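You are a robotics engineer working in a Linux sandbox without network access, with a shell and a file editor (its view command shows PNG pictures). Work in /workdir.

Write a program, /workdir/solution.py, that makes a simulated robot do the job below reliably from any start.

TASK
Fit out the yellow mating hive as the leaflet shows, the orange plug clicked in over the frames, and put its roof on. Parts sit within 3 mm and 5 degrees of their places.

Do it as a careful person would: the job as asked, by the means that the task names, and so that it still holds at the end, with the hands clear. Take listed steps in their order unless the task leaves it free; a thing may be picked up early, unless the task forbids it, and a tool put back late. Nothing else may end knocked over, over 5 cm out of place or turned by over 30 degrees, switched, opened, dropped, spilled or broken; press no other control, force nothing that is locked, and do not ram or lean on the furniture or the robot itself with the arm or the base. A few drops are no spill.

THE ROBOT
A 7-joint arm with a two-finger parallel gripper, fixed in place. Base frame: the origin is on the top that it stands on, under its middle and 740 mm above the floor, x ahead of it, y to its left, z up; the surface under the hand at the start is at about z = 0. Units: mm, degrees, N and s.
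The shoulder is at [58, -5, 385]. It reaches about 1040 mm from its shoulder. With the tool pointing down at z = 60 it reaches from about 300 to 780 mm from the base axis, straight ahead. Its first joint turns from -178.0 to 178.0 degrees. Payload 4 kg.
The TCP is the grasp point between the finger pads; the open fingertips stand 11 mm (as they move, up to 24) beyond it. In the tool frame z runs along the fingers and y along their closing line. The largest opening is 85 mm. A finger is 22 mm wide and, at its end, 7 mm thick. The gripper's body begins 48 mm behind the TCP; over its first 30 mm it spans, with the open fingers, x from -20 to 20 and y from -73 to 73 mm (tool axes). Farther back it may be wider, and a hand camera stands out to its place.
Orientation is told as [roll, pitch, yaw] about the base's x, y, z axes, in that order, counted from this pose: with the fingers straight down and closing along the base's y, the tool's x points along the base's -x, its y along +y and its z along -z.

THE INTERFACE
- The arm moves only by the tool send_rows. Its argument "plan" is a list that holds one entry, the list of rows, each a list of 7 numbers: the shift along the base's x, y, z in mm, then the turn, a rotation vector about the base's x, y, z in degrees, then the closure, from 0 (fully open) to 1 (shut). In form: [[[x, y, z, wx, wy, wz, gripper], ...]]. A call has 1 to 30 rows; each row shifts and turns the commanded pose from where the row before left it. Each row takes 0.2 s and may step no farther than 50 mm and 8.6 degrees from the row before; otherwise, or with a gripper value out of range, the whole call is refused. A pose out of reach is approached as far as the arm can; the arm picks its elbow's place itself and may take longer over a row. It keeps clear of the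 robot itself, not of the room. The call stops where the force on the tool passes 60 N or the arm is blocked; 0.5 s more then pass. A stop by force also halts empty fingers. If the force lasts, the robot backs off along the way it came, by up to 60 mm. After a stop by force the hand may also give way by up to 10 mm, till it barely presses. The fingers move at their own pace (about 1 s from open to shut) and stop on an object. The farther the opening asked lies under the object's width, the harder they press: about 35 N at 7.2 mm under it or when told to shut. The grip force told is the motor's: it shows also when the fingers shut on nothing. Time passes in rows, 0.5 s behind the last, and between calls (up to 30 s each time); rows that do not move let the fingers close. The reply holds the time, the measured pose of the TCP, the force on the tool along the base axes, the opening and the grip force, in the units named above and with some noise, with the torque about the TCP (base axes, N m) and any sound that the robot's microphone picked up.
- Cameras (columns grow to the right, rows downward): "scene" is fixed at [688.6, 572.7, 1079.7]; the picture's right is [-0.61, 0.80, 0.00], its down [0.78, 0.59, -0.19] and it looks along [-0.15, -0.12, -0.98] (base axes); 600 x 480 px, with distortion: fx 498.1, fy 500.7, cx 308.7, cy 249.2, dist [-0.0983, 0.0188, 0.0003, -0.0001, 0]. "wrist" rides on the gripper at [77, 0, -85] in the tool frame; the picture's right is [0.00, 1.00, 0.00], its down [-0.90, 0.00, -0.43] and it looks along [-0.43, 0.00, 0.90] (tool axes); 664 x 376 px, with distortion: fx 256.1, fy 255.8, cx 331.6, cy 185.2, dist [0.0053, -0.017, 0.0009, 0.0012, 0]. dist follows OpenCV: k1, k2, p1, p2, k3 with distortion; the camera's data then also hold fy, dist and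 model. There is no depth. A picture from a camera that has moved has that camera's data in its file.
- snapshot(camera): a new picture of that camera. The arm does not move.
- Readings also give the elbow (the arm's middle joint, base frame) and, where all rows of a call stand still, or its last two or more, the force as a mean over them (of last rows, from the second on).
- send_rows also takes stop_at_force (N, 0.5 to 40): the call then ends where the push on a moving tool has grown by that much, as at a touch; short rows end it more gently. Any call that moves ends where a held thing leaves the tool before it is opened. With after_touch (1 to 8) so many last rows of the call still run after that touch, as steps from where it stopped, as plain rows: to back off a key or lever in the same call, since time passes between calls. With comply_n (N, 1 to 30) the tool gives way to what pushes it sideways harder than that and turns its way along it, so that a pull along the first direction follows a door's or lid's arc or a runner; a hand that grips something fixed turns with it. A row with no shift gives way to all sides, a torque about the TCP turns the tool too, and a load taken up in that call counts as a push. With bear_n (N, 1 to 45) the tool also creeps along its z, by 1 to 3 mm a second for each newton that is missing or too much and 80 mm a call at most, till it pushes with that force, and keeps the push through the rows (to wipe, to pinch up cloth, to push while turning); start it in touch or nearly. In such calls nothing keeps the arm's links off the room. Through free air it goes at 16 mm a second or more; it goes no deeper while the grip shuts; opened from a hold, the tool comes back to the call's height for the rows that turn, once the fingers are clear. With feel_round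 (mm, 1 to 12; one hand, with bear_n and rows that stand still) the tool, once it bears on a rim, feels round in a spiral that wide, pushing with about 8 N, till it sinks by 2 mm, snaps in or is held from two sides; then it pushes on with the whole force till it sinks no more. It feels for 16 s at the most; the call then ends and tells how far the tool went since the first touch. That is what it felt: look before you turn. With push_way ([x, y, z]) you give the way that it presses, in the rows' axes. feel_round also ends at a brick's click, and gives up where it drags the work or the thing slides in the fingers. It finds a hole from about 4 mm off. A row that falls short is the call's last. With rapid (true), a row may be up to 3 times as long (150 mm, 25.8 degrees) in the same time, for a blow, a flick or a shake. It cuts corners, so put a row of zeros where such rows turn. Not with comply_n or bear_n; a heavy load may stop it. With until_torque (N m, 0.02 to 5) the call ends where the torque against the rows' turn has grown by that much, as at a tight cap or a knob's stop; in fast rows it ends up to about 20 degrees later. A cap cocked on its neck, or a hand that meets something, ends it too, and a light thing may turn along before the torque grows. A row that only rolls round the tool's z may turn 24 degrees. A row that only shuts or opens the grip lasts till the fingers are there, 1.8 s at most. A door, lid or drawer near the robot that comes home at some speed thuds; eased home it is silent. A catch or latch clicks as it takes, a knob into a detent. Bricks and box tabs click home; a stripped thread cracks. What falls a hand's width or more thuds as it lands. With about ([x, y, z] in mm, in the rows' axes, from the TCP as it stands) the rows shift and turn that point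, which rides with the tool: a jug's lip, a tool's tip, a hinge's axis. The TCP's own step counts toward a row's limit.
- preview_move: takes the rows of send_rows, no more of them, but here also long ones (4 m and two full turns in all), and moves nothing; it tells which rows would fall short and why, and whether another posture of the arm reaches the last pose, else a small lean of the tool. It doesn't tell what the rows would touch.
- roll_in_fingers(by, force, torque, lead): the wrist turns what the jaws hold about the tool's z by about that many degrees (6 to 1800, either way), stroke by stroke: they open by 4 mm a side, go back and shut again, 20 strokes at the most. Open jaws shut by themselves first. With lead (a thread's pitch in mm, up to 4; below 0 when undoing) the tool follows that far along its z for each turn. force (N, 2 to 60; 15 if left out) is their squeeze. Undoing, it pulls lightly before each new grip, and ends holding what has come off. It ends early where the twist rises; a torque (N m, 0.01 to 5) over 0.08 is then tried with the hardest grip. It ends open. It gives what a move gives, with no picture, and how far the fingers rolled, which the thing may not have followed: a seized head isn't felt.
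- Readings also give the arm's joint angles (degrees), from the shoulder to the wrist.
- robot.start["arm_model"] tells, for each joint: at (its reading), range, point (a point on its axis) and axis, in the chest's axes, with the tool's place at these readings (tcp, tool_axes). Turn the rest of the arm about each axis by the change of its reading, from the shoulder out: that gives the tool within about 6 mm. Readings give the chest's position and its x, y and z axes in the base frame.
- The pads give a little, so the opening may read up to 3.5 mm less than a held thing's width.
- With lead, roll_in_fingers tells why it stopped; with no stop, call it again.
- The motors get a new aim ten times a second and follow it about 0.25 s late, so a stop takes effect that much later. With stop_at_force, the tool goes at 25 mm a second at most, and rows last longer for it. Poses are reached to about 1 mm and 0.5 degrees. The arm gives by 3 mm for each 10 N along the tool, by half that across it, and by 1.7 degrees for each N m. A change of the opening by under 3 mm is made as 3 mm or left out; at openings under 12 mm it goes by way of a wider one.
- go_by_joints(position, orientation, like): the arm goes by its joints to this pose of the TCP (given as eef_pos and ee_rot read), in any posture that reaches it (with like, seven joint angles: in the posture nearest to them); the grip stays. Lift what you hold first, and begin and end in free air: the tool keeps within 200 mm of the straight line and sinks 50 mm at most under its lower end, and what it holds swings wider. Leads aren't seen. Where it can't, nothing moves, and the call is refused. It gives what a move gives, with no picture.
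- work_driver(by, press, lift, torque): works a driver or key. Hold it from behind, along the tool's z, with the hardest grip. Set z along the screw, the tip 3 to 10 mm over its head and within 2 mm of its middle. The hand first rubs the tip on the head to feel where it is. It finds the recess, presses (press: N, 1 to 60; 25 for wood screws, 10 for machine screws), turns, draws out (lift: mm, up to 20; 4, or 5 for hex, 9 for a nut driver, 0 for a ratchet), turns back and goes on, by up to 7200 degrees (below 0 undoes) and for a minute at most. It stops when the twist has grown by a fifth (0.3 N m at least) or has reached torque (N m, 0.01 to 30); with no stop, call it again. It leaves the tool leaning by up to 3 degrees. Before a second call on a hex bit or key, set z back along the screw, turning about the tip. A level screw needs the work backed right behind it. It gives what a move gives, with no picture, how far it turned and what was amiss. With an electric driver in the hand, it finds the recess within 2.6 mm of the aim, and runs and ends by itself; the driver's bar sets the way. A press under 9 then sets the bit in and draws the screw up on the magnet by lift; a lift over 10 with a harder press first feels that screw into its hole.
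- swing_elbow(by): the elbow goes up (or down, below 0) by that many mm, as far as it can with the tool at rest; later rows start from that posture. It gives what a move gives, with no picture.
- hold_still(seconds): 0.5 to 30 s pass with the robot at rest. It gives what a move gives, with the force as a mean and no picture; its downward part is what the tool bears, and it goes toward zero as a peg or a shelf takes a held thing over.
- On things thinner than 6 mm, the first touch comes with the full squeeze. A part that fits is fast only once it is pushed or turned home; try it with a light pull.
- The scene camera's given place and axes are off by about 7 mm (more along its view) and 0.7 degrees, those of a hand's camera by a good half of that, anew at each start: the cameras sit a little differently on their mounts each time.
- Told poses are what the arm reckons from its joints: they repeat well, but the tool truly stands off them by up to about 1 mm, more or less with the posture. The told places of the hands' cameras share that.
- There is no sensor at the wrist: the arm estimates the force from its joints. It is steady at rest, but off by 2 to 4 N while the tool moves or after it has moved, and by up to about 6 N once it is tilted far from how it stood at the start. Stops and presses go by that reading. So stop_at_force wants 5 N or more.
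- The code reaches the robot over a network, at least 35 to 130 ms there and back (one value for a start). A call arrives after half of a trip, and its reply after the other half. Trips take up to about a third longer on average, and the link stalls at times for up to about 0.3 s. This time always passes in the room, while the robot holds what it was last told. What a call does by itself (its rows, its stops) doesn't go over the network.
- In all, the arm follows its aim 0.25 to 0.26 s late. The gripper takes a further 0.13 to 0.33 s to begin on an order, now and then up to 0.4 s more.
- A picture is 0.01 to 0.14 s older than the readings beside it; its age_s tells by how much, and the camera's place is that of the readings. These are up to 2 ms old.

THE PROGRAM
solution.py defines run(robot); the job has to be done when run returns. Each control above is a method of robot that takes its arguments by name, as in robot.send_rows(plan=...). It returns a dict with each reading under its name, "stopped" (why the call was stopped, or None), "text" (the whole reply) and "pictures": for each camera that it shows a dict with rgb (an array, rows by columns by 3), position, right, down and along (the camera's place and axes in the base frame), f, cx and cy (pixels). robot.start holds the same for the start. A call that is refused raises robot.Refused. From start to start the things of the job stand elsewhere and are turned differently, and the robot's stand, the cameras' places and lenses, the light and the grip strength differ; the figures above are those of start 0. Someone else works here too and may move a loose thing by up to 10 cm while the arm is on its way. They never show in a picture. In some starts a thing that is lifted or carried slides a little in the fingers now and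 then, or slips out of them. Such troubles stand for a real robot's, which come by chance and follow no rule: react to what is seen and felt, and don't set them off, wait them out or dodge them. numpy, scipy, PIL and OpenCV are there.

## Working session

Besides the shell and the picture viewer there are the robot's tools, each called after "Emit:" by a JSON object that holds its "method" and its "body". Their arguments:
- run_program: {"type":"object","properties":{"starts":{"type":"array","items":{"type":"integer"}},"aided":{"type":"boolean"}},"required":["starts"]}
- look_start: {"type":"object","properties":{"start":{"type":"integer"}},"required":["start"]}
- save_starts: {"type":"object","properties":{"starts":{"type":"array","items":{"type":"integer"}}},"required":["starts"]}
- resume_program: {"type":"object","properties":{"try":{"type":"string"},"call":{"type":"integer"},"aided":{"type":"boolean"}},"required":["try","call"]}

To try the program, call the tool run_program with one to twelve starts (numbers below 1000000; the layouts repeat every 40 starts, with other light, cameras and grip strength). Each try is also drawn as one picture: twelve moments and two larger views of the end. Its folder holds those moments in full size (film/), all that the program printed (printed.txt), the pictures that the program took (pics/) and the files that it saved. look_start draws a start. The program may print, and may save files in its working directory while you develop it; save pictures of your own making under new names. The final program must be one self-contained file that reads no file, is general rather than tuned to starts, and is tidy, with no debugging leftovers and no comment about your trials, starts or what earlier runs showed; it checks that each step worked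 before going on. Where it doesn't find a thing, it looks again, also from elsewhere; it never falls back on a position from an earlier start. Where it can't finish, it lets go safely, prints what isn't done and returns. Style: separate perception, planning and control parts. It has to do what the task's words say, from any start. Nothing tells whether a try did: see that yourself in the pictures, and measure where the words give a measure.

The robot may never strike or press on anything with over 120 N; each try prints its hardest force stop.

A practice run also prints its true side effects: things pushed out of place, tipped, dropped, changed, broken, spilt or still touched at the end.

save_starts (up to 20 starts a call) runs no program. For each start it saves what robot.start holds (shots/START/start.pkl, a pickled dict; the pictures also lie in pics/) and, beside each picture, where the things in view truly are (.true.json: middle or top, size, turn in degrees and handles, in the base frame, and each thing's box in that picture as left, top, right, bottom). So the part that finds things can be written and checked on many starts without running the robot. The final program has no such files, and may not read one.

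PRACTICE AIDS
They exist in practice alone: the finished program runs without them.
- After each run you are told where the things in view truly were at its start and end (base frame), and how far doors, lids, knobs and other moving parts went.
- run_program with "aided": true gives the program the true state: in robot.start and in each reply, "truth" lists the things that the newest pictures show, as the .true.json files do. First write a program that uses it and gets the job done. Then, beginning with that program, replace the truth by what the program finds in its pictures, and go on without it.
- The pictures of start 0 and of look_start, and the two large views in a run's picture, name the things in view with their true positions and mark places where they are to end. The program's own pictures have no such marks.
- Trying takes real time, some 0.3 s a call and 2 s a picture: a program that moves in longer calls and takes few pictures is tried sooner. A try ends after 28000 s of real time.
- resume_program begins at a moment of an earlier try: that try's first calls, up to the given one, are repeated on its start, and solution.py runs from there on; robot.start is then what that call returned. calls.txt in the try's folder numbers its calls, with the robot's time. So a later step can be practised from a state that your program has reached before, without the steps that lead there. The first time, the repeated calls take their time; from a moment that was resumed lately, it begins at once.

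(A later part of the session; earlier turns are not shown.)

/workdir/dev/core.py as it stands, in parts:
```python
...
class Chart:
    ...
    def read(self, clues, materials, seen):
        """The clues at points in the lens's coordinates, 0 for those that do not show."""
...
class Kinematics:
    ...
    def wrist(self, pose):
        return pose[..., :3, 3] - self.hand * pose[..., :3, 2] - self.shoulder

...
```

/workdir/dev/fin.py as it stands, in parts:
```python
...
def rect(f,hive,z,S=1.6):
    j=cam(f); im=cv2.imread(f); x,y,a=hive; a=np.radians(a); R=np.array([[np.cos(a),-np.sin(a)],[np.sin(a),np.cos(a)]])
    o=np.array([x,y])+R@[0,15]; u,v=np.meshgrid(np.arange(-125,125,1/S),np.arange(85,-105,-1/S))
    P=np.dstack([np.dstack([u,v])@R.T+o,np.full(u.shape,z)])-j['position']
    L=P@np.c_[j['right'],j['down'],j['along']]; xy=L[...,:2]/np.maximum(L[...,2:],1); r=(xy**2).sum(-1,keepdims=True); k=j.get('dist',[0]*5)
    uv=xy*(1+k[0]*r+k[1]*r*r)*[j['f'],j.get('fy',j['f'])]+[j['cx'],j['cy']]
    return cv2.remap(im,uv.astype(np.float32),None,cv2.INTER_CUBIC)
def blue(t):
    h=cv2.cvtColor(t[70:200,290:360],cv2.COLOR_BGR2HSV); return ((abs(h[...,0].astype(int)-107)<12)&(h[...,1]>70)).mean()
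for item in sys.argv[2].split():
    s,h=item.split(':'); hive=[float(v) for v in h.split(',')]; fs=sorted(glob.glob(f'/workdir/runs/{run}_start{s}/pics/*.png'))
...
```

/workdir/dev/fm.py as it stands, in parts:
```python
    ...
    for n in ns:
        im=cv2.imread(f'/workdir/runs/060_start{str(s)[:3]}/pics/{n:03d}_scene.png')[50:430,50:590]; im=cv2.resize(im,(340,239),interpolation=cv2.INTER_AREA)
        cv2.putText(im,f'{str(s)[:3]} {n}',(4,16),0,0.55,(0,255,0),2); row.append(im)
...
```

View /workdir/view/a.png

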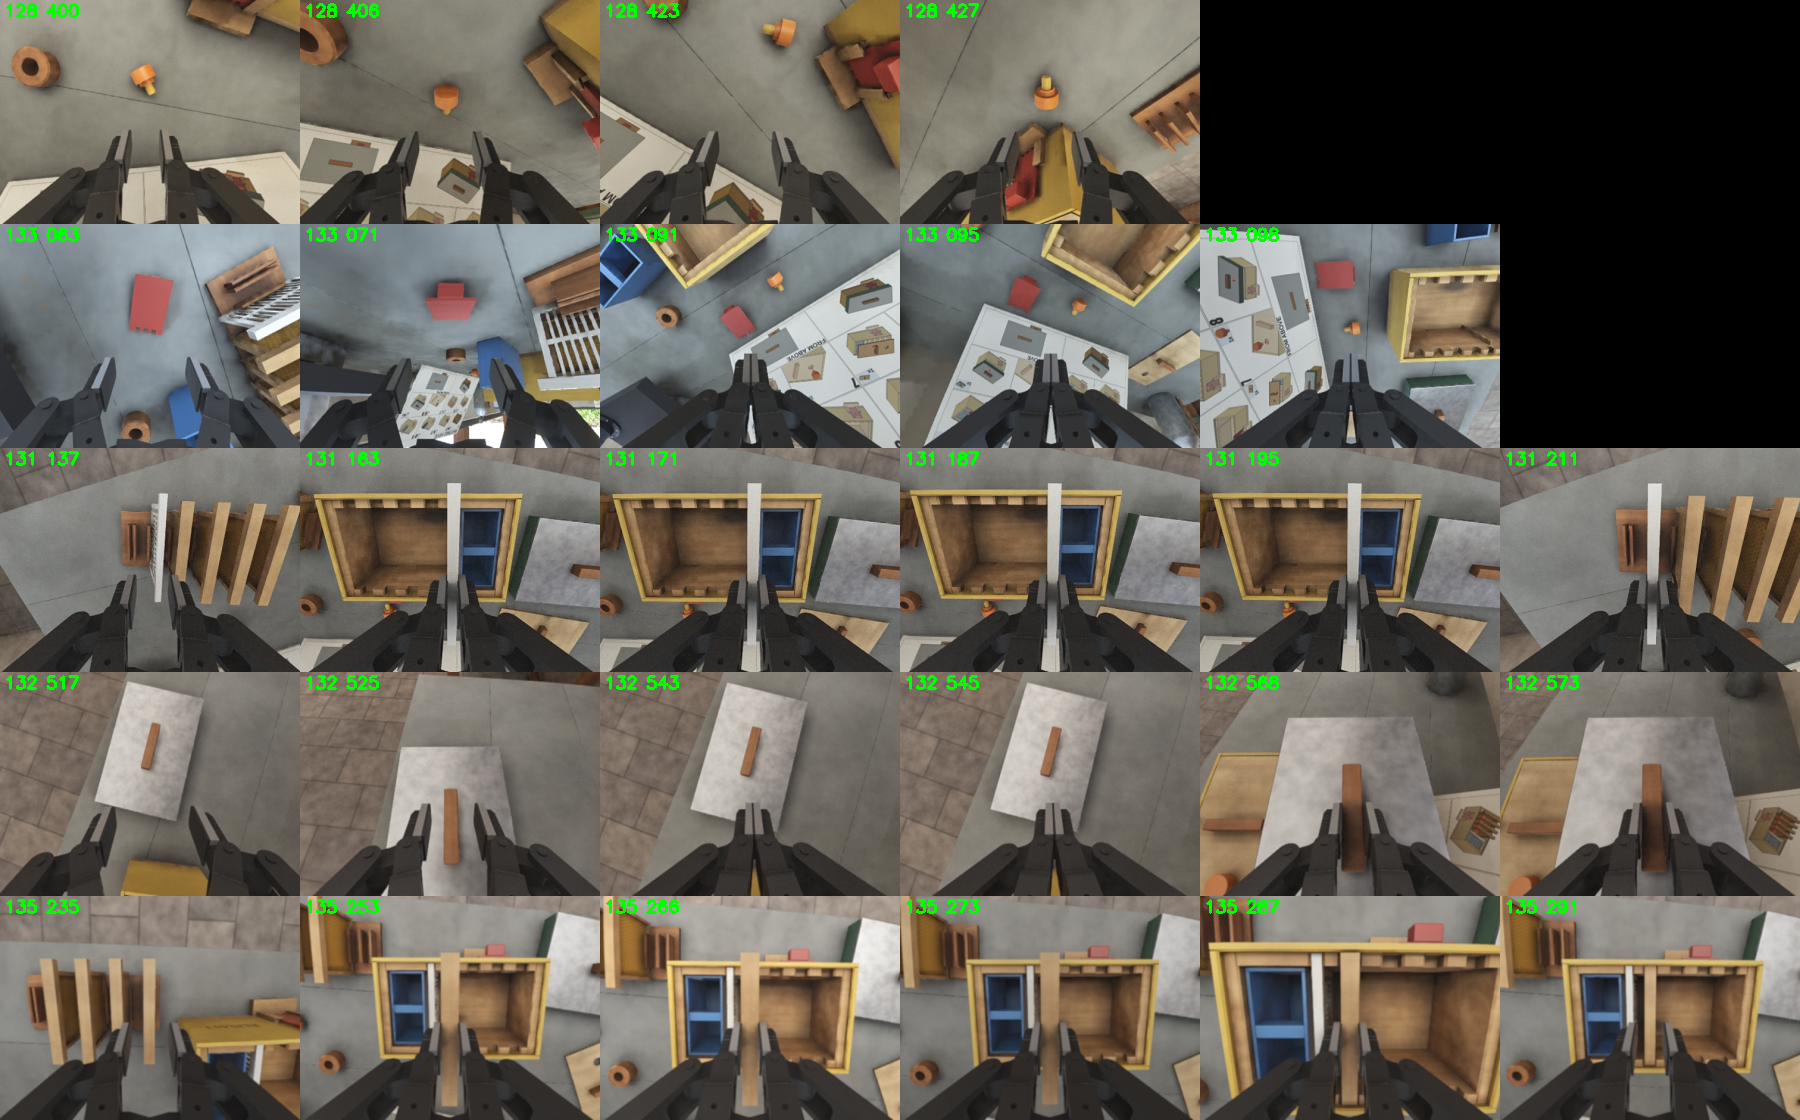

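```bash
cd /workdir; cmp solution.py dev/final_v4.py && cat > solution.py <<'E'
def run(robot):
    s = robot.start
    print("stopped:", s.get("stopped"), "| width", s.get("gripper_width"), "| pos", s.get("eef_pos"),
          "|", [line for line in (s.get("text") or "").splitlines() if "heard" in line])
E
```

```text
(no output)
```

Emit:
{"method": "resume_program", "body": {"try": "060_start137", "call": 523}}

```text
start 137: the program ran to its end; ended at 757 s after 0 calls; force stops 1, the hardest at 60 N; side effects: none; picture: runs/061_start137/film.png
truly, at the start (base frame, mm): yellow mating hive middle [740.0, -43.0, 57.0], turned 167.0 degrees; little comb frame middle [572.0, 127.0, 51.0], turned 136.0 degrees; little comb frame middle [543.0, 154.0, 51.0], turned 136.0 degrees; little comb frame middle [514.0, 182.0, 51.0], turned 136.0 degrees; little comb frame middle [485.0, 209.0, 51.0], turned 136.0 degrees; white queen excluder middle [458.0, 236.0, 55.0], turned 136.0 degrees; red entrance gate middle [385.0, 91.0, 3.0], turned 88.0 degrees; blue bee feeder middle [472.0, -126.0, 45.0], turned -32.0 degrees; plywood crown board middle [792.0, -410.0, 12.0], turned 139.0 degrees; tin hive roof middle [952.0, -287.0, 31.0], turned 137.0 degrees; orange cell plug middle [277.0, -182.0, 14.0], turned -129.0 degrees; hive leaflet middle [454.0, -427.0, 133.0], turned 132.0 degrees; wooden plug rest middle [371.0, -25.0, 12.0], turned 135.0 degrees
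truly, at the end (base frame, mm): yellow mating hive middle [711.0, -41.0, 57.0], turned 147.0 degrees; red entrance gate middle [793.0, -11.0, 52.0], turned 147.0 degrees; plywood crown board middle [702.0, -53.0, 120.0], turned 147.0 degrees; tin hive roof middle [952.0, -287.0, 31.0], turned 137.0 degrees; orange cell plug middle [760.0, -91.0, 113.0], turned -123.0 degrees; slotted frame holder middle [502.0, 193.0, 15.0], turned 136.0 degrees; wooden plug rest middle [371.0, -25.0, 12.0], turned 135.0 degrees
stopped: None | width 0.0 | pos [760.5, -91.5, 223.2] | []
```

Emit:
{"method": "resume_program", "body": {"try": "060_start133", "call": 68}}

```text
start 133: the program ran to its end; ended at 115 s after 0 calls; force stops 0; side effects: none; picture: runs/062_start133/film.png
truly, at the start (base frame, mm): yellow mating hive middle [430.0, 441.0, 57.0], turned 92.0 degrees; little comb frame middle [253.0, 552.0, 51.0], turned -171.0 degrees; little comb frame middle [214.0, 546.0, 51.0], turned -171.0 degrees; little comb frame middle [174.0, 540.0, 51.0], turned -171.0 degrees; little comb frame middle [134.0, 534.0, 51.0], turned -171.0 degrees; white queen excluder middle [97.0, 528.0, 55.0], turned -171.0 degrees; red entrance gate middle [11.0, 586.0, 3.0], turned 107.0 degrees; blue bee feeder middle [247.0, 396.0, 45.0], turned 98.0 degrees; plywood crown board middle [829.0, 208.0, 12.0], turned 87.0 degrees; tin hive roof middle [755.0, 484.0, 31.0], turned -175.0 degrees; orange cell plug middle [471.0, 238.0, 14.0], turned 97.0 degrees; wooden plug rest middle [230.0, 295.0, 12.0], turned 180.0 degrees; slotted frame holder middle [158.0, 538.0, 15.0], turned -171.0 degrees
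truly, at the end (base frame, mm): yellow mating hive middle [430.0, 441.0, 57.0], turned 92.0 degrees; little comb frame middle [253.0, 552.0, 51.0], turned -171.0 degrees; little comb frame middle [214.0, 546.0, 51.0], turned -171.0 degrees; little comb frame middle [174.0, 540.0, 51.0], turned -171.0 degrees; little comb frame middle [134.0, 534.0, 51.0], turned -171.0 degrees; white queen excluder middle [97.0, 528.0, 55.0], turned -171.0 degrees; red entrance gate middle [356.0, 204.0, 3.0], turned -178.0 degrees; blue bee feeder middle [247.0, 396.0, 45.0], turned 98.0 degrees; plywood crown board middle [829.0, 208.0, 12.0], turned 87.0 degrees; tin hive roof middle [755.0, 484.0, 31.0], turned -175.0 degrees; orange cell plug middle [471.0, 238.0, 14.0], turned 97.0 degrees; hive leaflet middle [505.0, 62.0, 133.0], turned -175.0 degrees; wooden plug rest middle [230.0, 295.0, 12.0], turned 180.0 degrees; slotted frame holder middle [158.0, 538.0, 15.0], turned -171.0 degrees
stopped: stopped in row 14: the held thing left the tool; the commanded pose is now the measured one | width 21.6 | pos [411.9, 248.6, 204.8] | ['heard: thud']
```

Emit:
{"method": "resume_program", "body": {"try": "060_start132", "call": 492}}

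```text
start 132: the program ran to its end; ended at 713 s after 0 calls; force stops 0; side effects: none; picture: runs/063_start132/film.png
truly, at the start (base frame, mm): yellow mating hive middle [480.0, 381.0, 57.0], turned 12.0 degrees; little comb frame middle [296.0, 554.0, 51.0], turned -178.0 degrees; little comb frame middle [256.0, 553.0, 51.0], turned -178.0 degrees; little comb frame middle [216.0, 552.0, 51.0], turned -178.0 degrees; little comb frame middle [176.0, 551.0, 51.0], turned -178.0 degrees; white queen excluder middle [138.0, 549.0, 55.0], turned -178.0 degrees; red entrance gate middle [-25.0, 485.0, 3.0], turned 88.0 degrees; blue bee feeder middle [296.0, 321.0, 45.0], turned 179.0 degrees; plywood crown board middle [772.0, 194.0, 12.0], turned -68.0 degrees; tin hive roof middle [811.0, 531.0, 31.0], turned -174.0 degrees; orange cell plug middle [116.0, 320.0, 14.0], turned -95.0 degrees; hive leaflet middle [383.0, 84.0, 133.0], turned 170.0 degrees; wooden plug rest middle [230.0, 295.0, 12.0], turned 180.0 degrees
truly, at the end (base frame, mm): yellow mating hive middle [480.0, 383.0, 57.0], turned 12.0 degrees; plywood crown board middle [476.0, 398.0, 120.0], turned 12.0 degrees; tin hive roof middle [805.0, 523.0, 31.0], turned -175.0 degrees; orange cell plug middle [409.0, 383.0, 113.0], turned 147.0 degrees
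stopped: stopped in row 8: the held thing left the tool; the commanded pose is now the measured one | width 0.0 | pos [784.1, 521.9, 143.6] | []
```

Emit:
{"method": "resume_program", "body": {"try": "060_start128", "call": 377}}

```text
start 128: the program ran to its end; ended at 517 s after 0 calls; force stops 0; side effects: none; picture: runs/064_start128/film.png
truly, at the start (base frame, mm): yellow mating hive middle [558.0, 419.0, 57.0], turned -7.0 degrees; little comb frame middle [345.0, 491.0, 51.0], turned 177.0 degrees; little comb frame middle [305.0, 493.0, 51.0], turned 177.0 degrees; little comb frame middle [265.0, 496.0, 51.0], turned 177.0 degrees; little comb frame middle [225.0, 498.0, 51.0], turned 177.0 degrees; white queen excluder middle [187.0, 500.0, 55.0], turned 177.0 degrees; red entrance gate middle [132.0, 252.0, 3.0], turned 70.0 degrees; blue bee feeder middle [299.0, 351.0, 45.0], turned 82.0 degrees; plywood crown board middle [907.0, 199.0, 12.0], turned -97.0 degrees; tin hive roof middle [843.0, 484.0, 31.0], turned 177.0 degrees; orange cell plug middle [421.0, 254.0, 14.0], turned 127.0 degrees; slotted frame holder middle [249.0, 497.0, 15.0], turned 177.0 degrees; wooden plug rest middle [280.0, 245.0, 12.0], turned 180.0 degrees
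truly, at the end (base frame, mm): yellow mating hive middle [559.0, 419.0, 57.0], turned -7.0 degrees; red entrance gate middle [498.0, 356.0, 52.0], turned -7.0 degrees; plywood crown board middle [560.0, 435.0, 120.0], turned -7.0 degrees; tin hive roof middle [843.0, 484.0, 31.0], turned 177.0 degrees; orange cell plug middle [400.0, 322.0, 14.0], turned -51.0 degrees; wooden plug rest middle [280.0, 245.0, 12.0], turned 180.0 degrees; hive leaflet middle [468.0, 36.0, 133.0], turned -163.0 degrees; slotted frame holder middle [249.0, 497.0, 15.0], turned 177.0 degrees
stopped: None | width 0.0 | pos [408.7, 270.7, 29.1] | []
```

```bash
cd /workdir; cp dev/final_v4.py solution.py; md5sum solution.py runs/060_start125/solution.py
```

```text
0a7329f9fa2de59a08fc9476f63c52b3  solution.py
0a7329f9fa2de59a08fc9476f63c52b3  runs/060_start125/solution.py
```

```bash
cd /workdir; cmp solution.py dev/final_v4.py && cp runs/061_start137/solution.py solution.py
```

```text
(no output)
```

Emit:
{"method": "resume_program", "body": {"try": "060_start137", "call": 514}}

```text
start 137: the program ran to its end; ended at 747 s after 0 calls; force stops 1, the hardest at 60 N; side effects: pw cell is still touched; picture: runs/065_start137/film.png
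truly, at the start (base frame, mm): yellow mating hive middle [740.0, -43.0, 57.0], turned 167.0 degrees; little comb frame middle [572.0, 127.0, 51.0], turned 136.0 degrees; little comb frame middle [543.0, 154.0, 51.0], turned 136.0 degrees; little comb frame middle [514.0, 182.0, 51.0], turned 136.0 degrees; little comb frame middle [485.0, 209.0, 51.0], turned 136.0 degrees; white queen excluder middle [458.0, 236.0, 55.0], turned 136.0 degrees; red entrance gate middle [385.0, 91.0, 3.0], turned 88.0 degrees; blue bee feeder middle [472.0, -126.0, 45.0], turned -32.0 degrees; plywood crown board middle [792.0, -410.0, 12.0], turned 139.0 degrees; tin hive roof middle [952.0, -287.0, 31.0], turned 137.0 degrees; orange cell plug middle [277.0, -182.0, 14.0], turned -129.0 degrees; hive leaflet middle [454.0, -427.0, 133.0], turned 132.0 degrees; wooden plug rest middle [371.0, -25.0, 12.0], turned 135.0 degrees
truly, at the end (base frame, mm): yellow mating hive middle [711.0, -41.0, 57.0], turned 147.0 degrees; red entrance gate middle [793.0, -11.0, 52.0], turned 147.0 degrees; plywood crown board middle [703.0, -53.0, 120.0], turned 147.0 degrees; tin hive roof middle [952.0, -287.0, 31.0], turned 137.0 degrees; orange cell plug middle [761.0, -91.0, 114.0], turned -123.0 degrees; slotted frame holder middle [502.0, 193.0, 15.0], turned 136.0 degrees; wooden plug rest middle [371.0, -25.0, 12.0], turned 135.0 degrees
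stopped: stopped in row 10: the force on the tool changed by as much as was asked; the commanded pose now lies on the row's line, as far along as the tool got | width 0.0 | pos [759.7, -90.7, 155.2] | []
```

```bash
cd /workdir; cp dev/final_v4.py solution.py; md5sum solution.py
```

```text
0a7329f9fa2de59a08fc9476f63c52b3  solution.py
```

Emit:
{"method": "run_program", "body": {"starts": [138,139,140,141,142,143,144,145,146,147,148,149]}}

```text
start 138: the program ran to its end; ended at 779 s after 556 calls; force stops 0; side effects: none; picture: runs/066_start138/film.png
truly, at the start (base frame, mm): yellow mating hive middle [538.0, 503.0, 57.0], turned 96.0 degrees; little comb frame middle [342.0, 516.0, 51.0], turned 173.0 degrees; little comb frame middle [302.0, 521.0, 51.0], turned 173.0 degrees; little comb frame middle [263.0, 526.0, 51.0], turned 173.0 degrees; little comb frame middle [223.0, 531.0, 51.0], turned 173.0 degrees; white queen excluder middle [185.0, 536.0, 55.0], turned 173.0 degrees; red entrance gate middle [18.0, 547.0, 3.0], turned 175.0 degrees; blue bee feeder middle [341.0, 371.0, 45.0], turned -28.0 degrees; plywood crown board middle [837.0, 280.0, 12.0], turned -117.0 degrees; tin hive roof middle [798.0, 536.0, 31.0], turned 175.0 degrees; orange cell plug middle [477.0, 318.0, 14.0], turned -103.0 degrees; hive leaflet middle [491.0, 85.0, 133.0], turned 176.0 degrees; wooden plug rest middle [230.0, 295.0, 12.0], turned 180.0 degrees
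truly, at the end (base frame, mm): yellow mating hive middle [536.0, 501.0, 57.0], turned 96.0 degrees; red entrance gate middle [611.0, 456.0, 52.0], turned 96.0 degrees; tin hive roof middle [521.0, 500.0, 133.0], turned -84.0 degrees; slotted frame holder middle [247.0, 528.0, 15.0], turned 173.0 degrees; hive leaflet middle [491.0, 85.0, 133.0], turned 176.0 degrees; wooden plug rest middle [230.0, 295.0, 12.0], turned 180.0 degrees

start 139: the program ran to its end; ended at 687 s after 496 calls; force stops 0; side effects: none; picture: runs/066_start139/film.png
truly, at the start (base frame, mm): yellow mating hive middle [454.0, 451.0, 57.0], turned 11.0 degrees; little comb frame middle [278.0, 445.0, 51.0], turned 179.0 degrees; little comb frame middle [238.0, 445.0, 51.0], turned 179.0 degrees; little comb frame middle [198.0, 446.0, 51.0], turned 179.0 degrees; little comb frame middle [158.0, 447.0, 51.0], turned 179.0 degrees; white queen excluder middle [120.0, 447.0, 55.0], turned 179.0 degrees; red entrance gate middle [59.0, 543.0, 3.0], turned 18.0 degrees; blue bee feeder middle [376.0, 265.0, 45.0], turned 57.0 degrees; plywood crown board middle [846.0, 284.0, 12.0], turned -175.0 degrees; tin hive roof middle [743.0, 477.0, 31.0], turned -180.0 degrees; orange cell plug middle [9.0, 440.0, 14.0], turned 23.0 degrees; slotted frame holder middle [182.0, 446.0, 15.0], turned 179.0 degrees; wooden plug rest middle [180.0, 245.0, 12.0], turned 180.0 degrees
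truly, at the end (base frame, mm): yellow mating hive middle [454.0, 451.0, 57.0], turned 11.0 degrees; tin hive roof middle [452.0, 466.0, 133.0], turned -169.0 degrees; slotted frame holder middle [182.0, 446.0, 15.0], turned 179.0 degrees; wooden plug rest middle [180.0, 245.0, 12.0], turned 180.0 degrees

start 140: the program ran to its end; ended at 846 s after 616 calls; force stops 0; side effects: none; picture: runs/066_start140/film.png
truly, at the start (base frame, mm): yellow mating hive middle [413.0, -456.0, 57.0], turned 102.0 degrees; little comb frame middle [548.0, -258.0, 51.0], turned 96.0 degrees; little comb frame middle [544.0, -218.0, 51.0], turned 96.0 degrees; little comb frame middle [540.0, -179.0, 51.0], turned 96.0 degrees; little comb frame middle [536.0, -139.0, 51.0], turned 96.0 degrees; white queen excluder middle [532.0, -101.0, 55.0], turned 96.0 degrees; red entrance gate middle [586.0, 36.0, 3.0], turned 22.0 degrees; blue bee feeder middle [334.0, -13.0, 45.0], turned -76.0 degrees; plywood crown board middle [264.0, -803.0, 12.0], turned -60.0 degrees; tin hive roof middle [506.0, -759.0, 31.0], turned 90.0 degrees; orange cell plug middle [479.0, 14.0, 14.0], turned 153.0 degrees; slotted frame holder middle [539.0, -163.0, 15.0], turned 96.0 degrees; wooden plug rest middle [295.0, -180.0, 12.0], turned 90.0 degrees
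truly, at the end (base frame, mm): yellow mating hive middle [413.0, -457.0, 57.0], turned 102.0 degrees; red entrance gate middle [493.0, -494.0, 52.0], turned 102.0 degrees; tin hive roof middle [398.0, -460.0, 133.0], turned 102.0 degrees; hive leaflet middle [98.0, -412.0, 133.0], turned 87.0 degrees; wooden plug rest middle [295.0, -180.0, 12.0], turned 90.0 degrees; slotted frame holder middle [539.0, -163.0, 15.0], turned 96.0 degrees

start 141: the program ran to its end; ended at 590 s after 462 calls; force stops 0; side effects: none; picture: runs/066_start141/film.png
truly, at the start (base frame, mm): yellow mating hive middle [478.0, 409.0, 57.0], turned 164.0 degrees; little comb frame middle [273.0, 465.0, 51.0], turned -172.0 degrees; little comb frame middle [233.0, 459.0, 51.0], turned -172.0 degrees; little comb frame middle [194.0, 453.0, 51.0], turned -172.0 degrees; little comb frame middle [154.0, 448.0, 51.0], turned -172.0 degrees; white queen excluder middle [117.0, 442.0, 55.0], turned -172.0 degrees; red entrance gate middle [141.0, 264.0, 3.0], turned 89.0 degrees; blue bee feeder middle [353.0, 175.0, 45.0], turned -86.0 degrees; plywood crown board middle [829.0, 190.0, 12.0], turned 55.0 degrees; tin hive roof middle [820.0, 445.0, 31.0], turned -3.0 degrees; orange cell plug middle [95.0, 339.0, 14.0], turned 86.0 degrees; hive leaflet middle [396.0, -14.0, 133.0], turned 176.0 degrees
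truly, at the end (base frame, mm): yellow mating hive middle [478.0, 408.0, 57.0], turned 164.0 degrees; red entrance gate middle [548.0, 461.0, 52.0], turned 164.0 degrees; tin hive roof middle [474.0, 394.0, 133.0], turned -16.0 degrees; slotted frame holder middle [178.0, 451.0, 15.0], turned -172.0 degrees; wooden plug rest middle [230.0, 195.0, 12.0], turned 180.0 degrees

start 142: the program ran to its end; ended at 727 s after 531 calls; force stops 0; side effects: none; picture: runs/066_start142/film.png
truly, at the start (base frame, mm): yellow mating hive middle [594.0, -86.0, 57.0], turned -153.0 degrees; little comb frame middle [540.0, 176.0, 51.0], turned 133.0 degrees; little comb frame middle [512.0, 205.0, 51.0], turned 133.0 degrees; little comb frame middle [485.0, 234.0, 51.0], turned 133.0 degrees; little comb frame middle [458.0, 263.0, 51.0], turned 133.0 degrees; white queen excluder middle [431.0, 291.0, 55.0], turned 133.0 degrees; red entrance gate middle [455.0, 43.0, 3.0], turned 163.0 degrees; blue bee feeder middle [350.0, 123.0, 45.0], turned 53.0 degrees; plywood crown board middle [768.0, -342.0, 12.0], turned -43.0 degrees; tin hive roof middle [913.0, -204.0, 31.0], turned 135.0 degrees; orange cell plug middle [247.0, 258.0, 14.0], turned 101.0 degrees; slotted frame holder middle [474.0, 246.0, 15.0], turned 133.0 degrees; wooden plug rest middle [301.0, 46.0, 12.0], turned 135.0 degrees
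truly, at the end (base frame, mm): yellow mating hive middle [595.0, -86.0, 57.0], turned -154.0 degrees; red entrance gate middle [611.0, 1.0, 52.0], turned -154.0 degrees; tin hive roof middle [601.0, -100.0, 133.0], turned -153.0 degrees; hive leaflet middle [311.0, -223.0, 133.0], turned 131.0 degrees; wooden plug rest middle [301.0, 46.0, 12.0], turned 135.0 degrees

start 143: the program ran to its end; ended at 1020 s after 668 calls; force stops 0; side effects: none; picture: runs/066_start143/film.png
truly, at the start (base frame, mm): yellow mating hive middle [534.0, 396.0, 57.0], turned -92.0 degrees; little comb frame middle [320.0, 535.0, 51.0], turned -174.0 degrees; little comb frame middle [280.0, 531.0, 51.0], turned -174.0 degrees; little comb frame middle [240.0, 528.0, 51.0], turned -174.0 degrees; little comb frame middle [200.0, 524.0, 51.0], turned -174.0 degrees; white queen excluder middle [163.0, 520.0, 55.0], turned -174.0 degrees; red entrance gate middle [93.0, 279.0, 3.0], turned 162.0 degrees; blue bee feeder middle [278.0, 394.0, 45.0], turned 112.0 degrees; plywood crown board middle [793.0, 325.0, 12.0], turned -178.0 degrees; tin hive roof middle [822.0, 515.0, 31.0], turned 179.0 degrees; orange cell plug middle [402.0, 424.0, 14.0], turned 19.0 degrees; wooden plug rest middle [230.0, 295.0, 12.0], turned 180.0 degrees; slotted frame holder middle [224.0, 526.0, 15.0], turned -174.0 degrees
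truly, at the end (base frame, mm): yellow mating hive middle [535.0, 396.0, 57.0], turned -92.0 degrees; red entrance gate middle [467.0, 451.0, 52.0], turned -92.0 degrees; tin hive roof middle [549.0, 395.0, 133.0], turned -92.0 degrees; hive leaflet middle [505.0, 112.0, 133.0], turned -177.0 degrees; wooden plug rest middle [230.0, 295.0, 12.0], turned 180.0 degrees

start 144: the program ran to its end; ended at 733 s after 538 calls; force stops 0; side effects: none; picture: runs/066_start144/film.png
truly, at the start (base frame, mm): yellow mating hive middle [568.0, 96.0, 57.0], turned 110.0 degrees; little comb frame middle [453.0, 241.0, 51.0], turned 135.0 degrees; little comb frame middle [424.0, 269.0, 51.0], turned 135.0 degrees; little comb frame middle [396.0, 297.0, 51.0], turned 135.0 degrees; little comb frame middle [368.0, 325.0, 51.0], turned 135.0 degrees; white queen excluder middle [341.0, 352.0, 55.0], turned 135.0 degrees; red entrance gate middle [199.0, 443.0, 3.0], turned 19.0 degrees; blue bee feeder middle [390.0, -23.0, 45.0], turned 143.0 degrees; plywood crown board middle [670.0, -347.0, 12.0], turned 21.0 degrees; tin hive roof middle [821.0, -128.0, 31.0], turned 136.0 degrees; orange cell plug middle [314.0, 186.0, 14.0], turned -59.0 degrees; slotted frame holder middle [385.0, 308.0, 15.0], turned 135.0 degrees
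truly, at the end (base frame, mm): yellow mating hive middle [568.0, 96.0, 57.0], turned 110.0 degrees; red entrance gate middle [651.0, 72.0, 52.0], turned 110.0 degrees; tin hive roof middle [554.0, 92.0, 133.0], turned 110.0 degrees; slotted frame holder middle [385.0, 308.0, 15.0], turned 135.0 degrees; wooden plug rest middle [230.0, 117.0, 12.0], turned 135.0 degrees; hive leaflet middle [285.0, -204.0, 133.0], turned 129.0 degrees

start 145: the program ran to its end; ended at 904 s after 626 calls; force stops 0; side effects: none; picture: runs/066_start145/film.png
truly, at the start (base frame, mm): yellow mating hive middle [504.0, 479.0, 57.0], turned 88.0 degrees; little comb frame middle [299.0, 558.0, 51.0], turned 179.0 degrees; little comb frame middle [259.0, 559.0, 51.0], turned 179.0 degrees; little comb frame middle [219.0, 560.0, 51.0], turned 179.0 degrees; little comb frame middle [179.0, 560.0, 51.0], turned 179.0 degrees; white queen excluder middle [141.0, 561.0, 55.0], turned 179.0 degrees; red entrance gate middle [317.0, 395.0, 3.0], turned -58.0 degrees; blue bee feeder middle [148.0, 300.0, 45.0], turned -19.0 degrees; plywood crown board middle [828.0, 322.0, 12.0], turned -162.0 degrees; tin hive roof middle [837.0, 529.0, 31.0], turned 177.0 degrees; orange cell plug middle [371.0, 529.0, 14.0], turned -145.0 degrees; slotted frame holder middle [203.0, 560.0, 15.0], turned 179.0 degrees; wooden plug rest middle [230.0, 295.0, 12.0], turned 180.0 degrees
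truly, at the end (base frame, mm): yellow mating hive middle [504.0, 479.0, 57.0], turned 88.0 degrees; red entrance gate middle [572.0, 424.0, 52.0], turned 88.0 degrees; tin hive roof middle [488.0, 479.0, 133.0], turned -92.0 degrees; slotted frame holder middle [203.0, 560.0, 15.0], turned 179.0 degrees; wooden plug rest middle [230.0, 295.0, 12.0], turned 180.0 degrees

start 146: the program ran to its end; ended at 671 s after 488 calls; force stops 0; side effects: none; picture: runs/066_start146/film.png
truly, at the start (base frame, mm): yellow mating hive middle [574.0, 488.0, 57.0], turned -175.0 degrees; little comb frame middle [398.0, 535.0, 51.0], turned 171.0 degrees; little comb frame middle [359.0, 542.0, 51.0], turned 171.0 degrees; little comb frame middle [319.0, 548.0, 51.0], turned 171.0 degrees; little comb frame middle [280.0, 554.0, 51.0], turned 171.0 degrees; white queen excluder middle [242.0, 560.0, 55.0], turned 171.0 degrees; red entrance gate middle [275.0, 400.0, 3.0], turned 44.0 degrees; blue bee feeder middle [97.0, 296.0, 45.0], turned -146.0 degrees; plywood crown board middle [821.0, 201.0, 12.0], turned -171.0 degrees; tin hive roof middle [864.0, 545.0, 31.0], turned -180.0 degrees; orange cell plug middle [539.0, 290.0, 14.0], turned -153.0 degrees; hive leaflet middle [433.0, 95.0, 133.0], turned 176.0 degrees
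truly, at the end (base frame, mm): yellow mating hive middle [575.0, 488.0, 57.0], turned -175.0 degrees; red entrance gate middle [619.0, 562.0, 52.0], turned -175.0 degrees; tin hive roof middle [575.0, 474.0, 133.0], turned -175.0 degrees; slotted frame holder middle [304.0, 550.0, 15.0], turned 171.0 degrees; wooden plug rest middle [280.0, 295.0, 12.0], turned 180.0 degrees; hive leaflet middle [433.0, 95.0, 133.0], turned 176.0 degrees

start 147: the program ran to its end; ended at 827 s after 632 calls; force stops 0; side effects: none; picture: runs/066_start147/film.png
truly, at the start (base frame, mm): yellow mating hive middle [472.0, 499.0, 57.0], turned -173.0 degrees; little comb frame middle [254.0, 527.0, 51.0], turned -168.0 degrees; little comb frame middle [215.0, 519.0, 51.0], turned -168.0 degrees; little comb frame middle [176.0, 511.0, 51.0], turned -168.0 degrees; little comb frame middle [137.0, 503.0, 51.0], turned -168.0 degrees; white queen excluder middle [100.0, 495.0, 55.0], turned -168.0 degrees; red entrance gate middle [153.0, 263.0, 3.0], turned -171.0 degrees; blue bee feeder middle [399.0, 301.0, 45.0], turned 6.0 degrees; plywood crown board middle [836.0, 304.0, 12.0], turned -179.0 degrees; tin hive roof middle [767.0, 522.0, 31.0], turned -170.0 degrees; orange cell plug middle [639.0, 303.0, 14.0], turned -28.0 degrees; wooden plug rest middle [230.0, 295.0, 12.0], turned 180.0 degrees; slotted frame holder middle [161.0, 508.0, 15.0], turned -168.0 degrees
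truly, at the end (base frame, mm): yellow mating hive middle [473.0, 498.0, 57.0], turned -173.0 degrees; red entrance gate middle [516.0, 573.0, 52.0], turned -173.0 degrees; tin hive roof middle [475.0, 481.0, 133.0], turned -173.0 degrees; slotted frame holder middle [160.0, 508.0, 15.0], turned -168.0 degrees

start 148: the program ran to its end; ended at 909 s after 657 calls; force stops 0; side effects: none; picture: runs/066_start148/film.png
truly, at the start (base frame, mm): yellow mating hive middle [547.0, 68.0, 57.0], turned 140.0 degrees; little comb frame middle [463.0, 244.0, 51.0], turned 135.0 degrees; little comb frame middle [435.0, 272.0, 51.0], turned 135.0 degrees; little comb frame middle [407.0, 300.0, 51.0], turned 135.0 degrees; little comb frame middle [378.0, 328.0, 51.0], turned 135.0 degrees; white queen excluder middle [351.0, 355.0, 55.0], turned 135.0 degrees; red entrance gate middle [140.0, 316.0, 3.0], turned 111.0 degrees; blue bee feeder middle [320.0, 190.0, 45.0], turned 74.0 degrees; plywood crown board middle [652.0, -265.0, 12.0], turned 131.0 degrees; tin hive roof middle [835.0, -151.0, 31.0], turned 131.0 degrees; orange cell plug middle [242.0, 382.0, 14.0], turned 33.0 degrees; slotted frame holder middle [395.0, 312.0, 15.0], turned 135.0 degrees; wooden plug rest middle [230.0, 117.0, 12.0], turned 135.0 degrees
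truly, at the end (base frame, mm): yellow mating hive middle [545.0, 66.0, 57.0], turned 139.0 degrees; red entrance gate middle [629.0, 86.0, 52.0], turned 139.0 degrees; tin hive roof middle [535.0, 55.0, 133.0], turned 140.0 degrees; slotted frame holder middle [395.0, 311.0, 15.0], turned 135.0 degrees; wooden plug rest middle [230.0, 117.0, 12.0], turned 135.0 degrees; hive leaflet middle [337.0, -283.0, 133.0], turned 126.0 degrees

start 149: the program ran to its end; ended at 737 s after 539 calls; force stops 0; side effects: none; picture: runs/066_start149/film.png
truly, at the start (base frame, mm): yellow mating hive middle [507.0, 394.0, 57.0], turned 9.0 degrees; little comb frame middle [245.0, 508.0, 51.0], turned 164.0 degrees; little comb frame middle [207.0, 518.0, 51.0], turned 164.0 degrees; little comb frame middle [168.0, 529.0, 51.0], turned 164.0 degrees; little comb frame middle [130.0, 540.0, 51.0], turned 164.0 degrees; white queen excluder middle [93.0, 550.0, 55.0], turned 164.0 degrees; red entrance gate middle [421.0, 565.0, 3.0], turned -126.0 degrees; blue bee feeder middle [193.0, 382.0, 45.0], turned 69.0 degrees; plywood crown board middle [926.0, 268.0, 12.0], turned 90.0 degrees; tin hive roof middle [816.0, 539.0, 31.0], turned 176.0 degrees; orange cell plug middle [377.0, 241.0, 14.0], turned -93.0 degrees; slotted frame holder middle [153.0, 533.0, 15.0], turned 164.0 degrees; wooden plug rest middle [230.0, 295.0, 12.0], turned 180.0 degrees
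truly, at the end (base frame, mm): yellow mating hive middle [507.0, 395.0, 57.0], turned 9.0 degrees; tin hive roof middle [504.0, 410.0, 133.0], turned -170.0 degrees; hive leaflet middle [447.0, 69.0, 133.0], turned 174.0 degrees; wooden plug rest middle [230.0, 295.0, 12.0], turned 180.0 degrees; slotted frame holder middle [153.0, 533.0, 15.0], turned 164.0 degrees
```

```bash
cd /workdir/dev; wc -c ../runs/066_start*/printed.txt | tail -1; cat > fin2.py <<'E'
import sys; sys.argv=['x','066','','z.png']
src=open('fin.py').read(); exec(src[:src.index('for item in')])
D={138:(536,501,96,521,500,-84),139:(454,451,11,452,466,-169),140:(413,-457,102,398,-460,102),141:(478,408,164,474,394,-16),142:(595,-86,-154,601,-100,-153),143:(535,396,-92,549,395,-92),144:(568,96,110,554,92,110),145:(504,479,88,488,479,-92),146:(575,488,-175,575,474,-175),147:(473,498,-173,475,481,-173),148:(545,66,139,535,55,140),149:(507,395,9,504,410,-170)}
def whole(t): return (t[40:230,20:380].max(2)>0).mean()>0.98
def orange(t):
    h=cv2.cvtColor(t[122:148,78:104],cv2.COLOR_BGR2HSV); return ((h[...,0]<23)&(h[...,1]>105)&(h[...,2]>120)).mean()
def dark(t): return (cv2.cvtColor(t[40:230,20:380],cv2.COLOR_BGR2HSV)[...,1]<35).mean()
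for s,(x,y,a,rx,ry,ra) in D.items():
    t=np.radians(a); print(s,'roof %.1f mm %d deg'%(np.hypot(x-15*np.sin(t)-rx,y+15*np.cos(t)-ry),abs((ra-a+90)%180-90)),end='; ')
    fs=sorted(glob.glob(f'/workdir/runs/066_start{s}/pics/*wrist.png')); R=[(f,rect(f,(x,y,a),108)) for f in fs]
    inside=[(f,t) for f,t in R if whole(t) and blue(t)>0.25][-1]
    P=[(f,rect(f,(x,y,a),118)) for f in fs if f>inside[0]]; P=[(f,t) for f,t in P if orange(t)>0.7 and (t[40:230,20:260].max(2)>0).mean()>0.95 and dark(t)<0.1]
    for f,t in (inside,P[-1] if P else inside):
        t=cv2.resize(t,(300,228),interpolation=cv2.INTER_AREA); cv2.putText(t,f'{s} '+f.split('/')[-1][:3],(4,16),0,0.55,(0,255,0),2); tiles.append(t)
cv2.imwrite('/workdir/view/a.png',np.vstack([np.hstack(tiles[i:i+6]) for i in range(0,len(tiles),6)]))
print()
crop=lambda f:cv2.imread(f,0)[222:330,290:374].astype(np.float32)
ref=[crop('/workdir/runs/060_start133/pics/091_wrist.png'),crop('/workdir/runs/060_start132/pics/543_wrist.png')]
for d in sorted(glob.glob('/workdir/runs/06[06]_start*')):
    hits=[f.split('/')[-1][:3] for f in sorted(glob.glob(d+'/pics/*wrist.png')) if max(cv2.matchTemplate(cv2.imread(f,0)[210:342,278:386].astype(np.float32),r,cv2.TM_CCOEFF_NORMED).max() for r in ref)>0.8]
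    if hits: print(d[-3:],hits)
E
python fin2.py; for s in 138 140 142 143 144 145 147 148 149; do echo -n "$s: "; ls ../runs/066_start$s/pics/*scene.png | sed 's/.*\///; s/_scene.png//' | tr '\n' ' '; echo; done
```

```text
0 total
138 roof 0.6 mm 0 deg; 139 roof 0.9 mm 0 deg; 140 roof 0.3 mm 0 deg; 141 roof 0.4 mm 0 deg; 142 roof 0.8 mm 1 deg; 143 roof 1.1 mm 0 deg; 144 roof 1.1 mm 0 deg; 145 roof 1.1 mm 0 deg; 146 roof 1.6 mm 0 deg; 147 roof 2.1 mm 0 deg; 148 roof 0.4 mm 1 deg; 149 roof 0.7 mm 1 deg; 
132 ['541', '543', '545']
133 ['091', '095', '098', '128', '133']
135 ['135', '138']
140 ['082', '086', '089', '496', '500', '502']
143 ['082', '086', '194', '197']
144 ['046', '050', '055', '533', '536', '540']
145 ['600', '604', '626', '629', '632']
148 ['080', '085', '089', '112', '580', '583', '588']
138: 000 002 017 019 057 108 159 208 251 293 336 382 415 461 489 558 
140: 000 002 016 018 054 079 175 182 185 199 258 301 344 386 428 474 493 554 619 
142: 000 002 020 022 058 111 130 178 228 271 314 357 402 465 533 
143: 000 002 016 018 052 079 119 168 188 214 299 346 388 430 471 516 559 586 651 684 
144: 000 002 017 019 043 106 125 180 224 268 310 352 405 446 506 530 
145: 000 002 016 018 053 106 118 123 168 218 262 338 380 427 457 501 564 593 622 
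147: 000 002 016 018 055 197 245 293 335 377 420 468 512 542 636 
148: 000 002 016 018 054 077 109 156 208 261 303 346 387 428 469 513 557 577 653 
149: 000 002 016 018 054 111 160 214 257 301 343 389 436 468 535 
```

View /workdir/view/a.png

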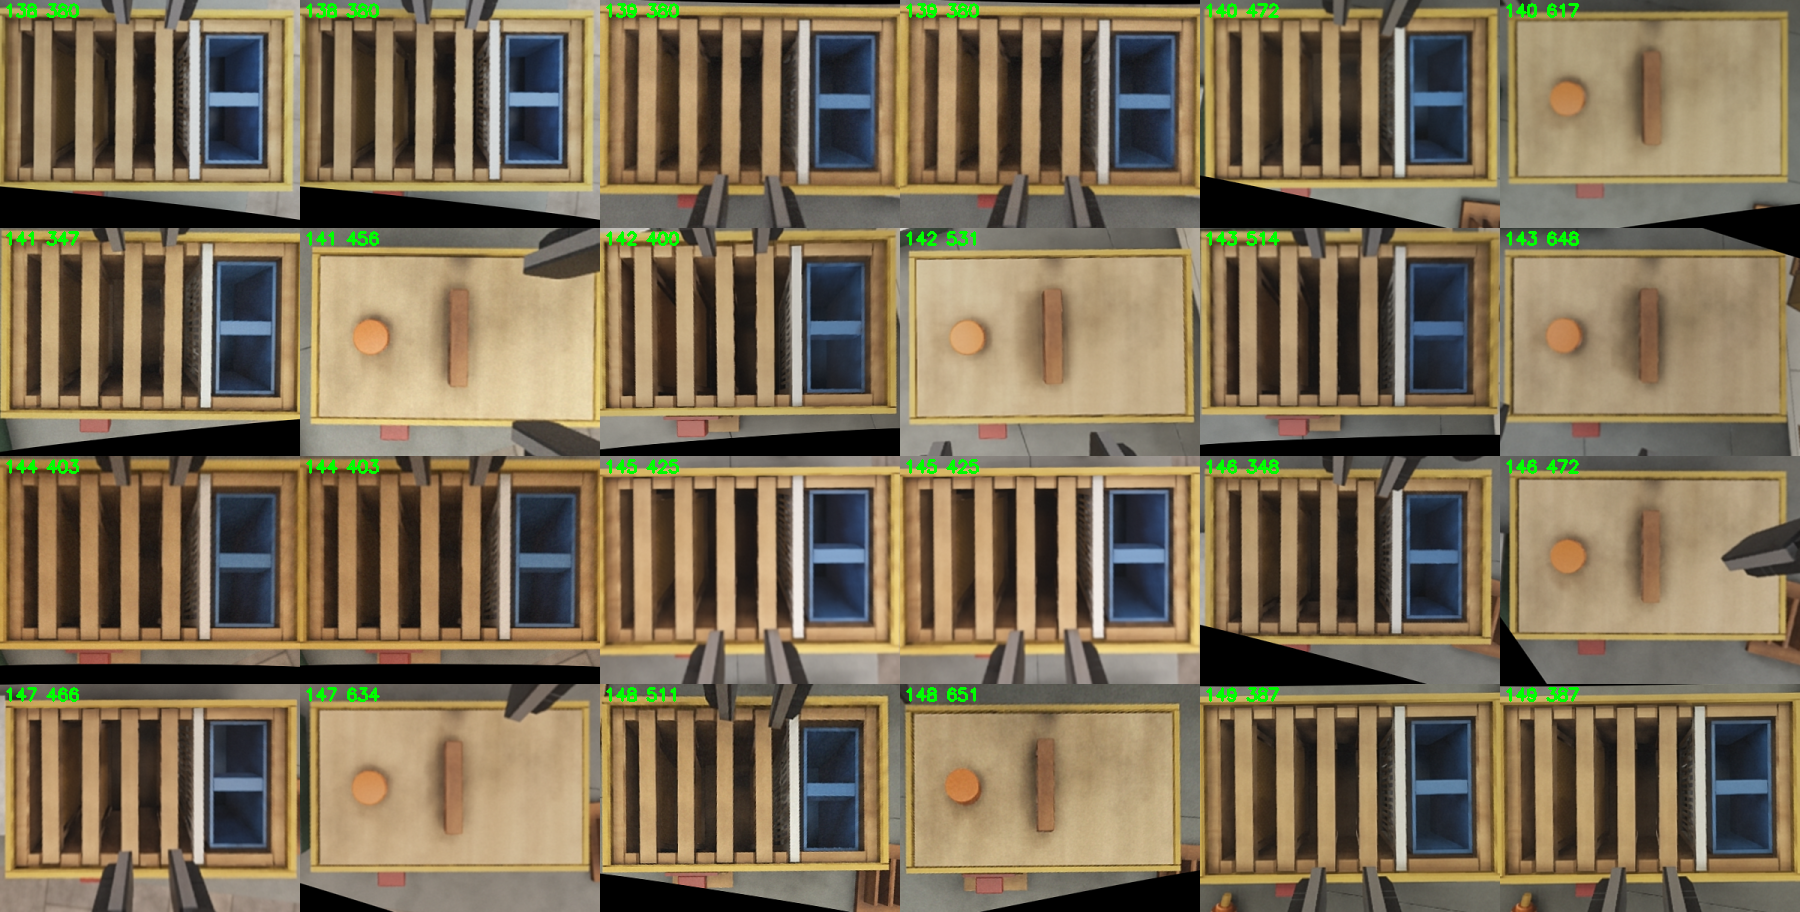

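```bash
cd /workdir/dev; python - <<'E'
import glob,cv2,numpy as np
T=[]
for s,n in ((135,135),(140,82),(140,496),(143,82),(143,194),(144,46),(144,533),(145,600),(145,626),(148,80),(148,112),(148,580)):
    r='060' if s<138 else '066'
    im=cv2.resize(cv2.imread(f'/workdir/runs/{r}_start{s}/pics/{n:03d}_wrist.png'),(400,226),interpolation=cv2.INTER_AREA); cv2.putText(im,f'{s} {n}',(4,16),0,0.55,(0,255,0),2); T.append(im)
cv2.imwrite('/workdir/view/b.png',np.vstack([np.hstack(T[i:i+4]) for i in range(0,12,4)]))
E
awk 'NR>1{d=$2-p} {p=$2} ($1>=14 && $1<=66) || ($1>=296 && $1<=328) {printf "%s:%s(%.1f) ", $1, substr($4,1,2), d}' ../runs/060_start137/calls.txt
```

```text
14:sn(0.1) 15:se(1.2) 16:sn(0.0) 17:se(4.5) 18:se(0.7) 19:sn(0.1) 20:se(31.9) 21:se(5.0) 22:se(0.7) 23:se(0.8) 24:sn(0.0) 25:se(1.6) 26:se(0.8) 27:se(0.7) 28:se(2.2) 29:se(0.7) 30:se(0.7) 31:se(0.8) 32:se(1.3) 33:se(1.8) 34:se(0.7) 35:sn(0.0) 36:se(1.5) 37:se(2.2) 38:se(0.7) 39:sn(0.0) 40:se(1.1) 41:sn(0.0) 42:se(3.8) 43:se(0.8) 44:sn(0.0) 45:se(31.1) 46:se(2.8) 47:se(0.7) 48:sn(0.1) 49:se(1.7) 50:se(0.7) 51:se(0.7) 52:se(2.2) 53:se(0.7) 54:se(1.0) 55:se(0.8) 56:se(1.1) 57:se(2.3) 58:se(1.3) 59:se(2.4) 60:se(2.6) 61:se(0.7) 62:sn(0.1) 63:se(1.6) 64:sn(0.0) 65:se(7.7) 66:se(5.8) 296:se(3.1) 297:se(0.8) 298:sn(0.0) 299:se(1.7) 300:se(2.3) 301:se(0.7) 302:sn(0.1) 303:se(0.9) 304:sn(0.0) 305:se(11.9) 306:se(5.0) 307:se(0.7) 308:sn(0.1) 309:se(1.3) 310:se(0.7) 311:se(0.8) 312:se(2.1) 313:se(0.7) 314:se(0.8) 315:se(0.7) 316:se(1.2) 317:se(6.5) 318:se(2.5) 319:se(0.8) 320:sn(0.0) 321:se(2.7) 322:se(0.7) 323:sn(0.1) 324:se(2.4) 325:se(0.7) 326:sn(0.1) 327:se(2.1) 328:se(2.2) 
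```

```bash
cd /workdir/dev; python - <<'E'
import sys; sys.argv=['x','066','','z.png']
src=open('fin.py').read(); exec(src[:src.index('for item in')])
T=[]
for s,h,n in ((138,(536,501,96),558),(139,(454,451,11),None),(144,(568,96,110),506),(145,(504,479,88),564),(149,(507,395,9),535)):
    fs=sorted(glob.glob(f'/workdir/runs/066_start{s}/pics/*.png')); num=lambda f:int(f.split('/')[-1][:3])
    n=n or max(num(f) for f in fs if 'scene' in f)
    f=[f for f in fs if 'wrist' in f and num(f)<n][-1]
    t=cv2.resize(rect(f,h,118),(320,243),interpolation=cv2.INTER_AREA); cv2.putText(t,f'{s} {num(f)}',(4,16),0,0.55,(0,255,0),2); T.append(t)
cv2.imwrite('/workdir/view/c.png',np.vstack([np.hstack(T),cv2.imread('/workdir/view/b.png')]))
E
cd /workdir; cmp solution.py dev/final_v4.py && cp runs/061_start137/solution.py solution.py
```

```text
(no output)
```

Emit:
{"method": "resume_program", "body": {"try": "060_start137", "call": 33}}

```text
start 137: the program ran to its end; ended at 84 s after 0 calls; force stops 1, the hardest at 60 N; side effects: none; picture: runs/067_start137/film.png
truly, at the start (base frame, mm): yellow mating hive middle [740.0, -43.0, 57.0], turned 167.0 degrees; little comb frame middle [572.0, 127.0, 51.0], turned 136.0 degrees; little comb frame middle [543.0, 154.0, 51.0], turned 136.0 degrees; little comb frame middle [514.0, 182.0, 51.0], turned 136.0 degrees; little comb frame middle [485.0, 209.0, 51.0], turned 136.0 degrees; white queen excluder middle [458.0, 236.0, 55.0], turned 136.0 degrees; red entrance gate middle [385.0, 91.0, 3.0], turned 88.0 degrees; blue bee feeder middle [472.0, -126.0, 45.0], turned -32.0 degrees; plywood crown board middle [792.0, -410.0, 12.0], turned 139.0 degrees; tin hive roof middle [952.0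, -287.0, 31.0], turned 137.0 degrees; orange cell plug middle [277.0, -182.0, 14.0], turned -129.0 degrees; hive leaflet middle [454.0, -427.0, 133.0], turned 132.0 degrees; wooden plug rest middle [371.0, -25.0, 12.0], turned 135.0 degrees
truly, at the end (base frame, mm): yellow mating hive middle [733.0, -44.0, 57.0], turned 170.0 degrees; little comb frame middle [572.0, 127.0, 51.0], turned 136.0 degrees; little comb frame middle [543.0, 154.0, 51.0], turned 136.0 degrees; little comb frame middle [514.0, 182.0, 51.0], turned 136.0 degrees; little comb frame middle [485.0, 209.0, 51.0], turned 136.0 degrees; white queen excluder middle [458.0, 236.0, 55.0], turned 136.0 degrees; red entrance gate middle [385.0, 91.0, 3.0], turned 88.0 degrees; blue bee feeder middle [472.0, -126.0, 45.0], turned -32.0 degrees; plywood crown board middle [792.0, -410.0, 12.0], turned 139.0 degrees; tin hive roof middle [952.0, -287.0, 31.0], turned 137.0 degrees; orange cell plug middle [277.0, -182.0, 14.0], turned -129.0 degrees; slotted frame holder middle [502.0, 193.0, 15.0], turned 136.0 degrees; wooden plug rest middle [371.0, -25.0, 12.0], turned 135.0 degrees
stopped: stopped in row 7: the force on the tool passed its limit at 60 N (the readings are from after the stop); the commanded pose is now the measured one | width 0.0 | pos [694.5, 18.4, 137.9] | []
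```

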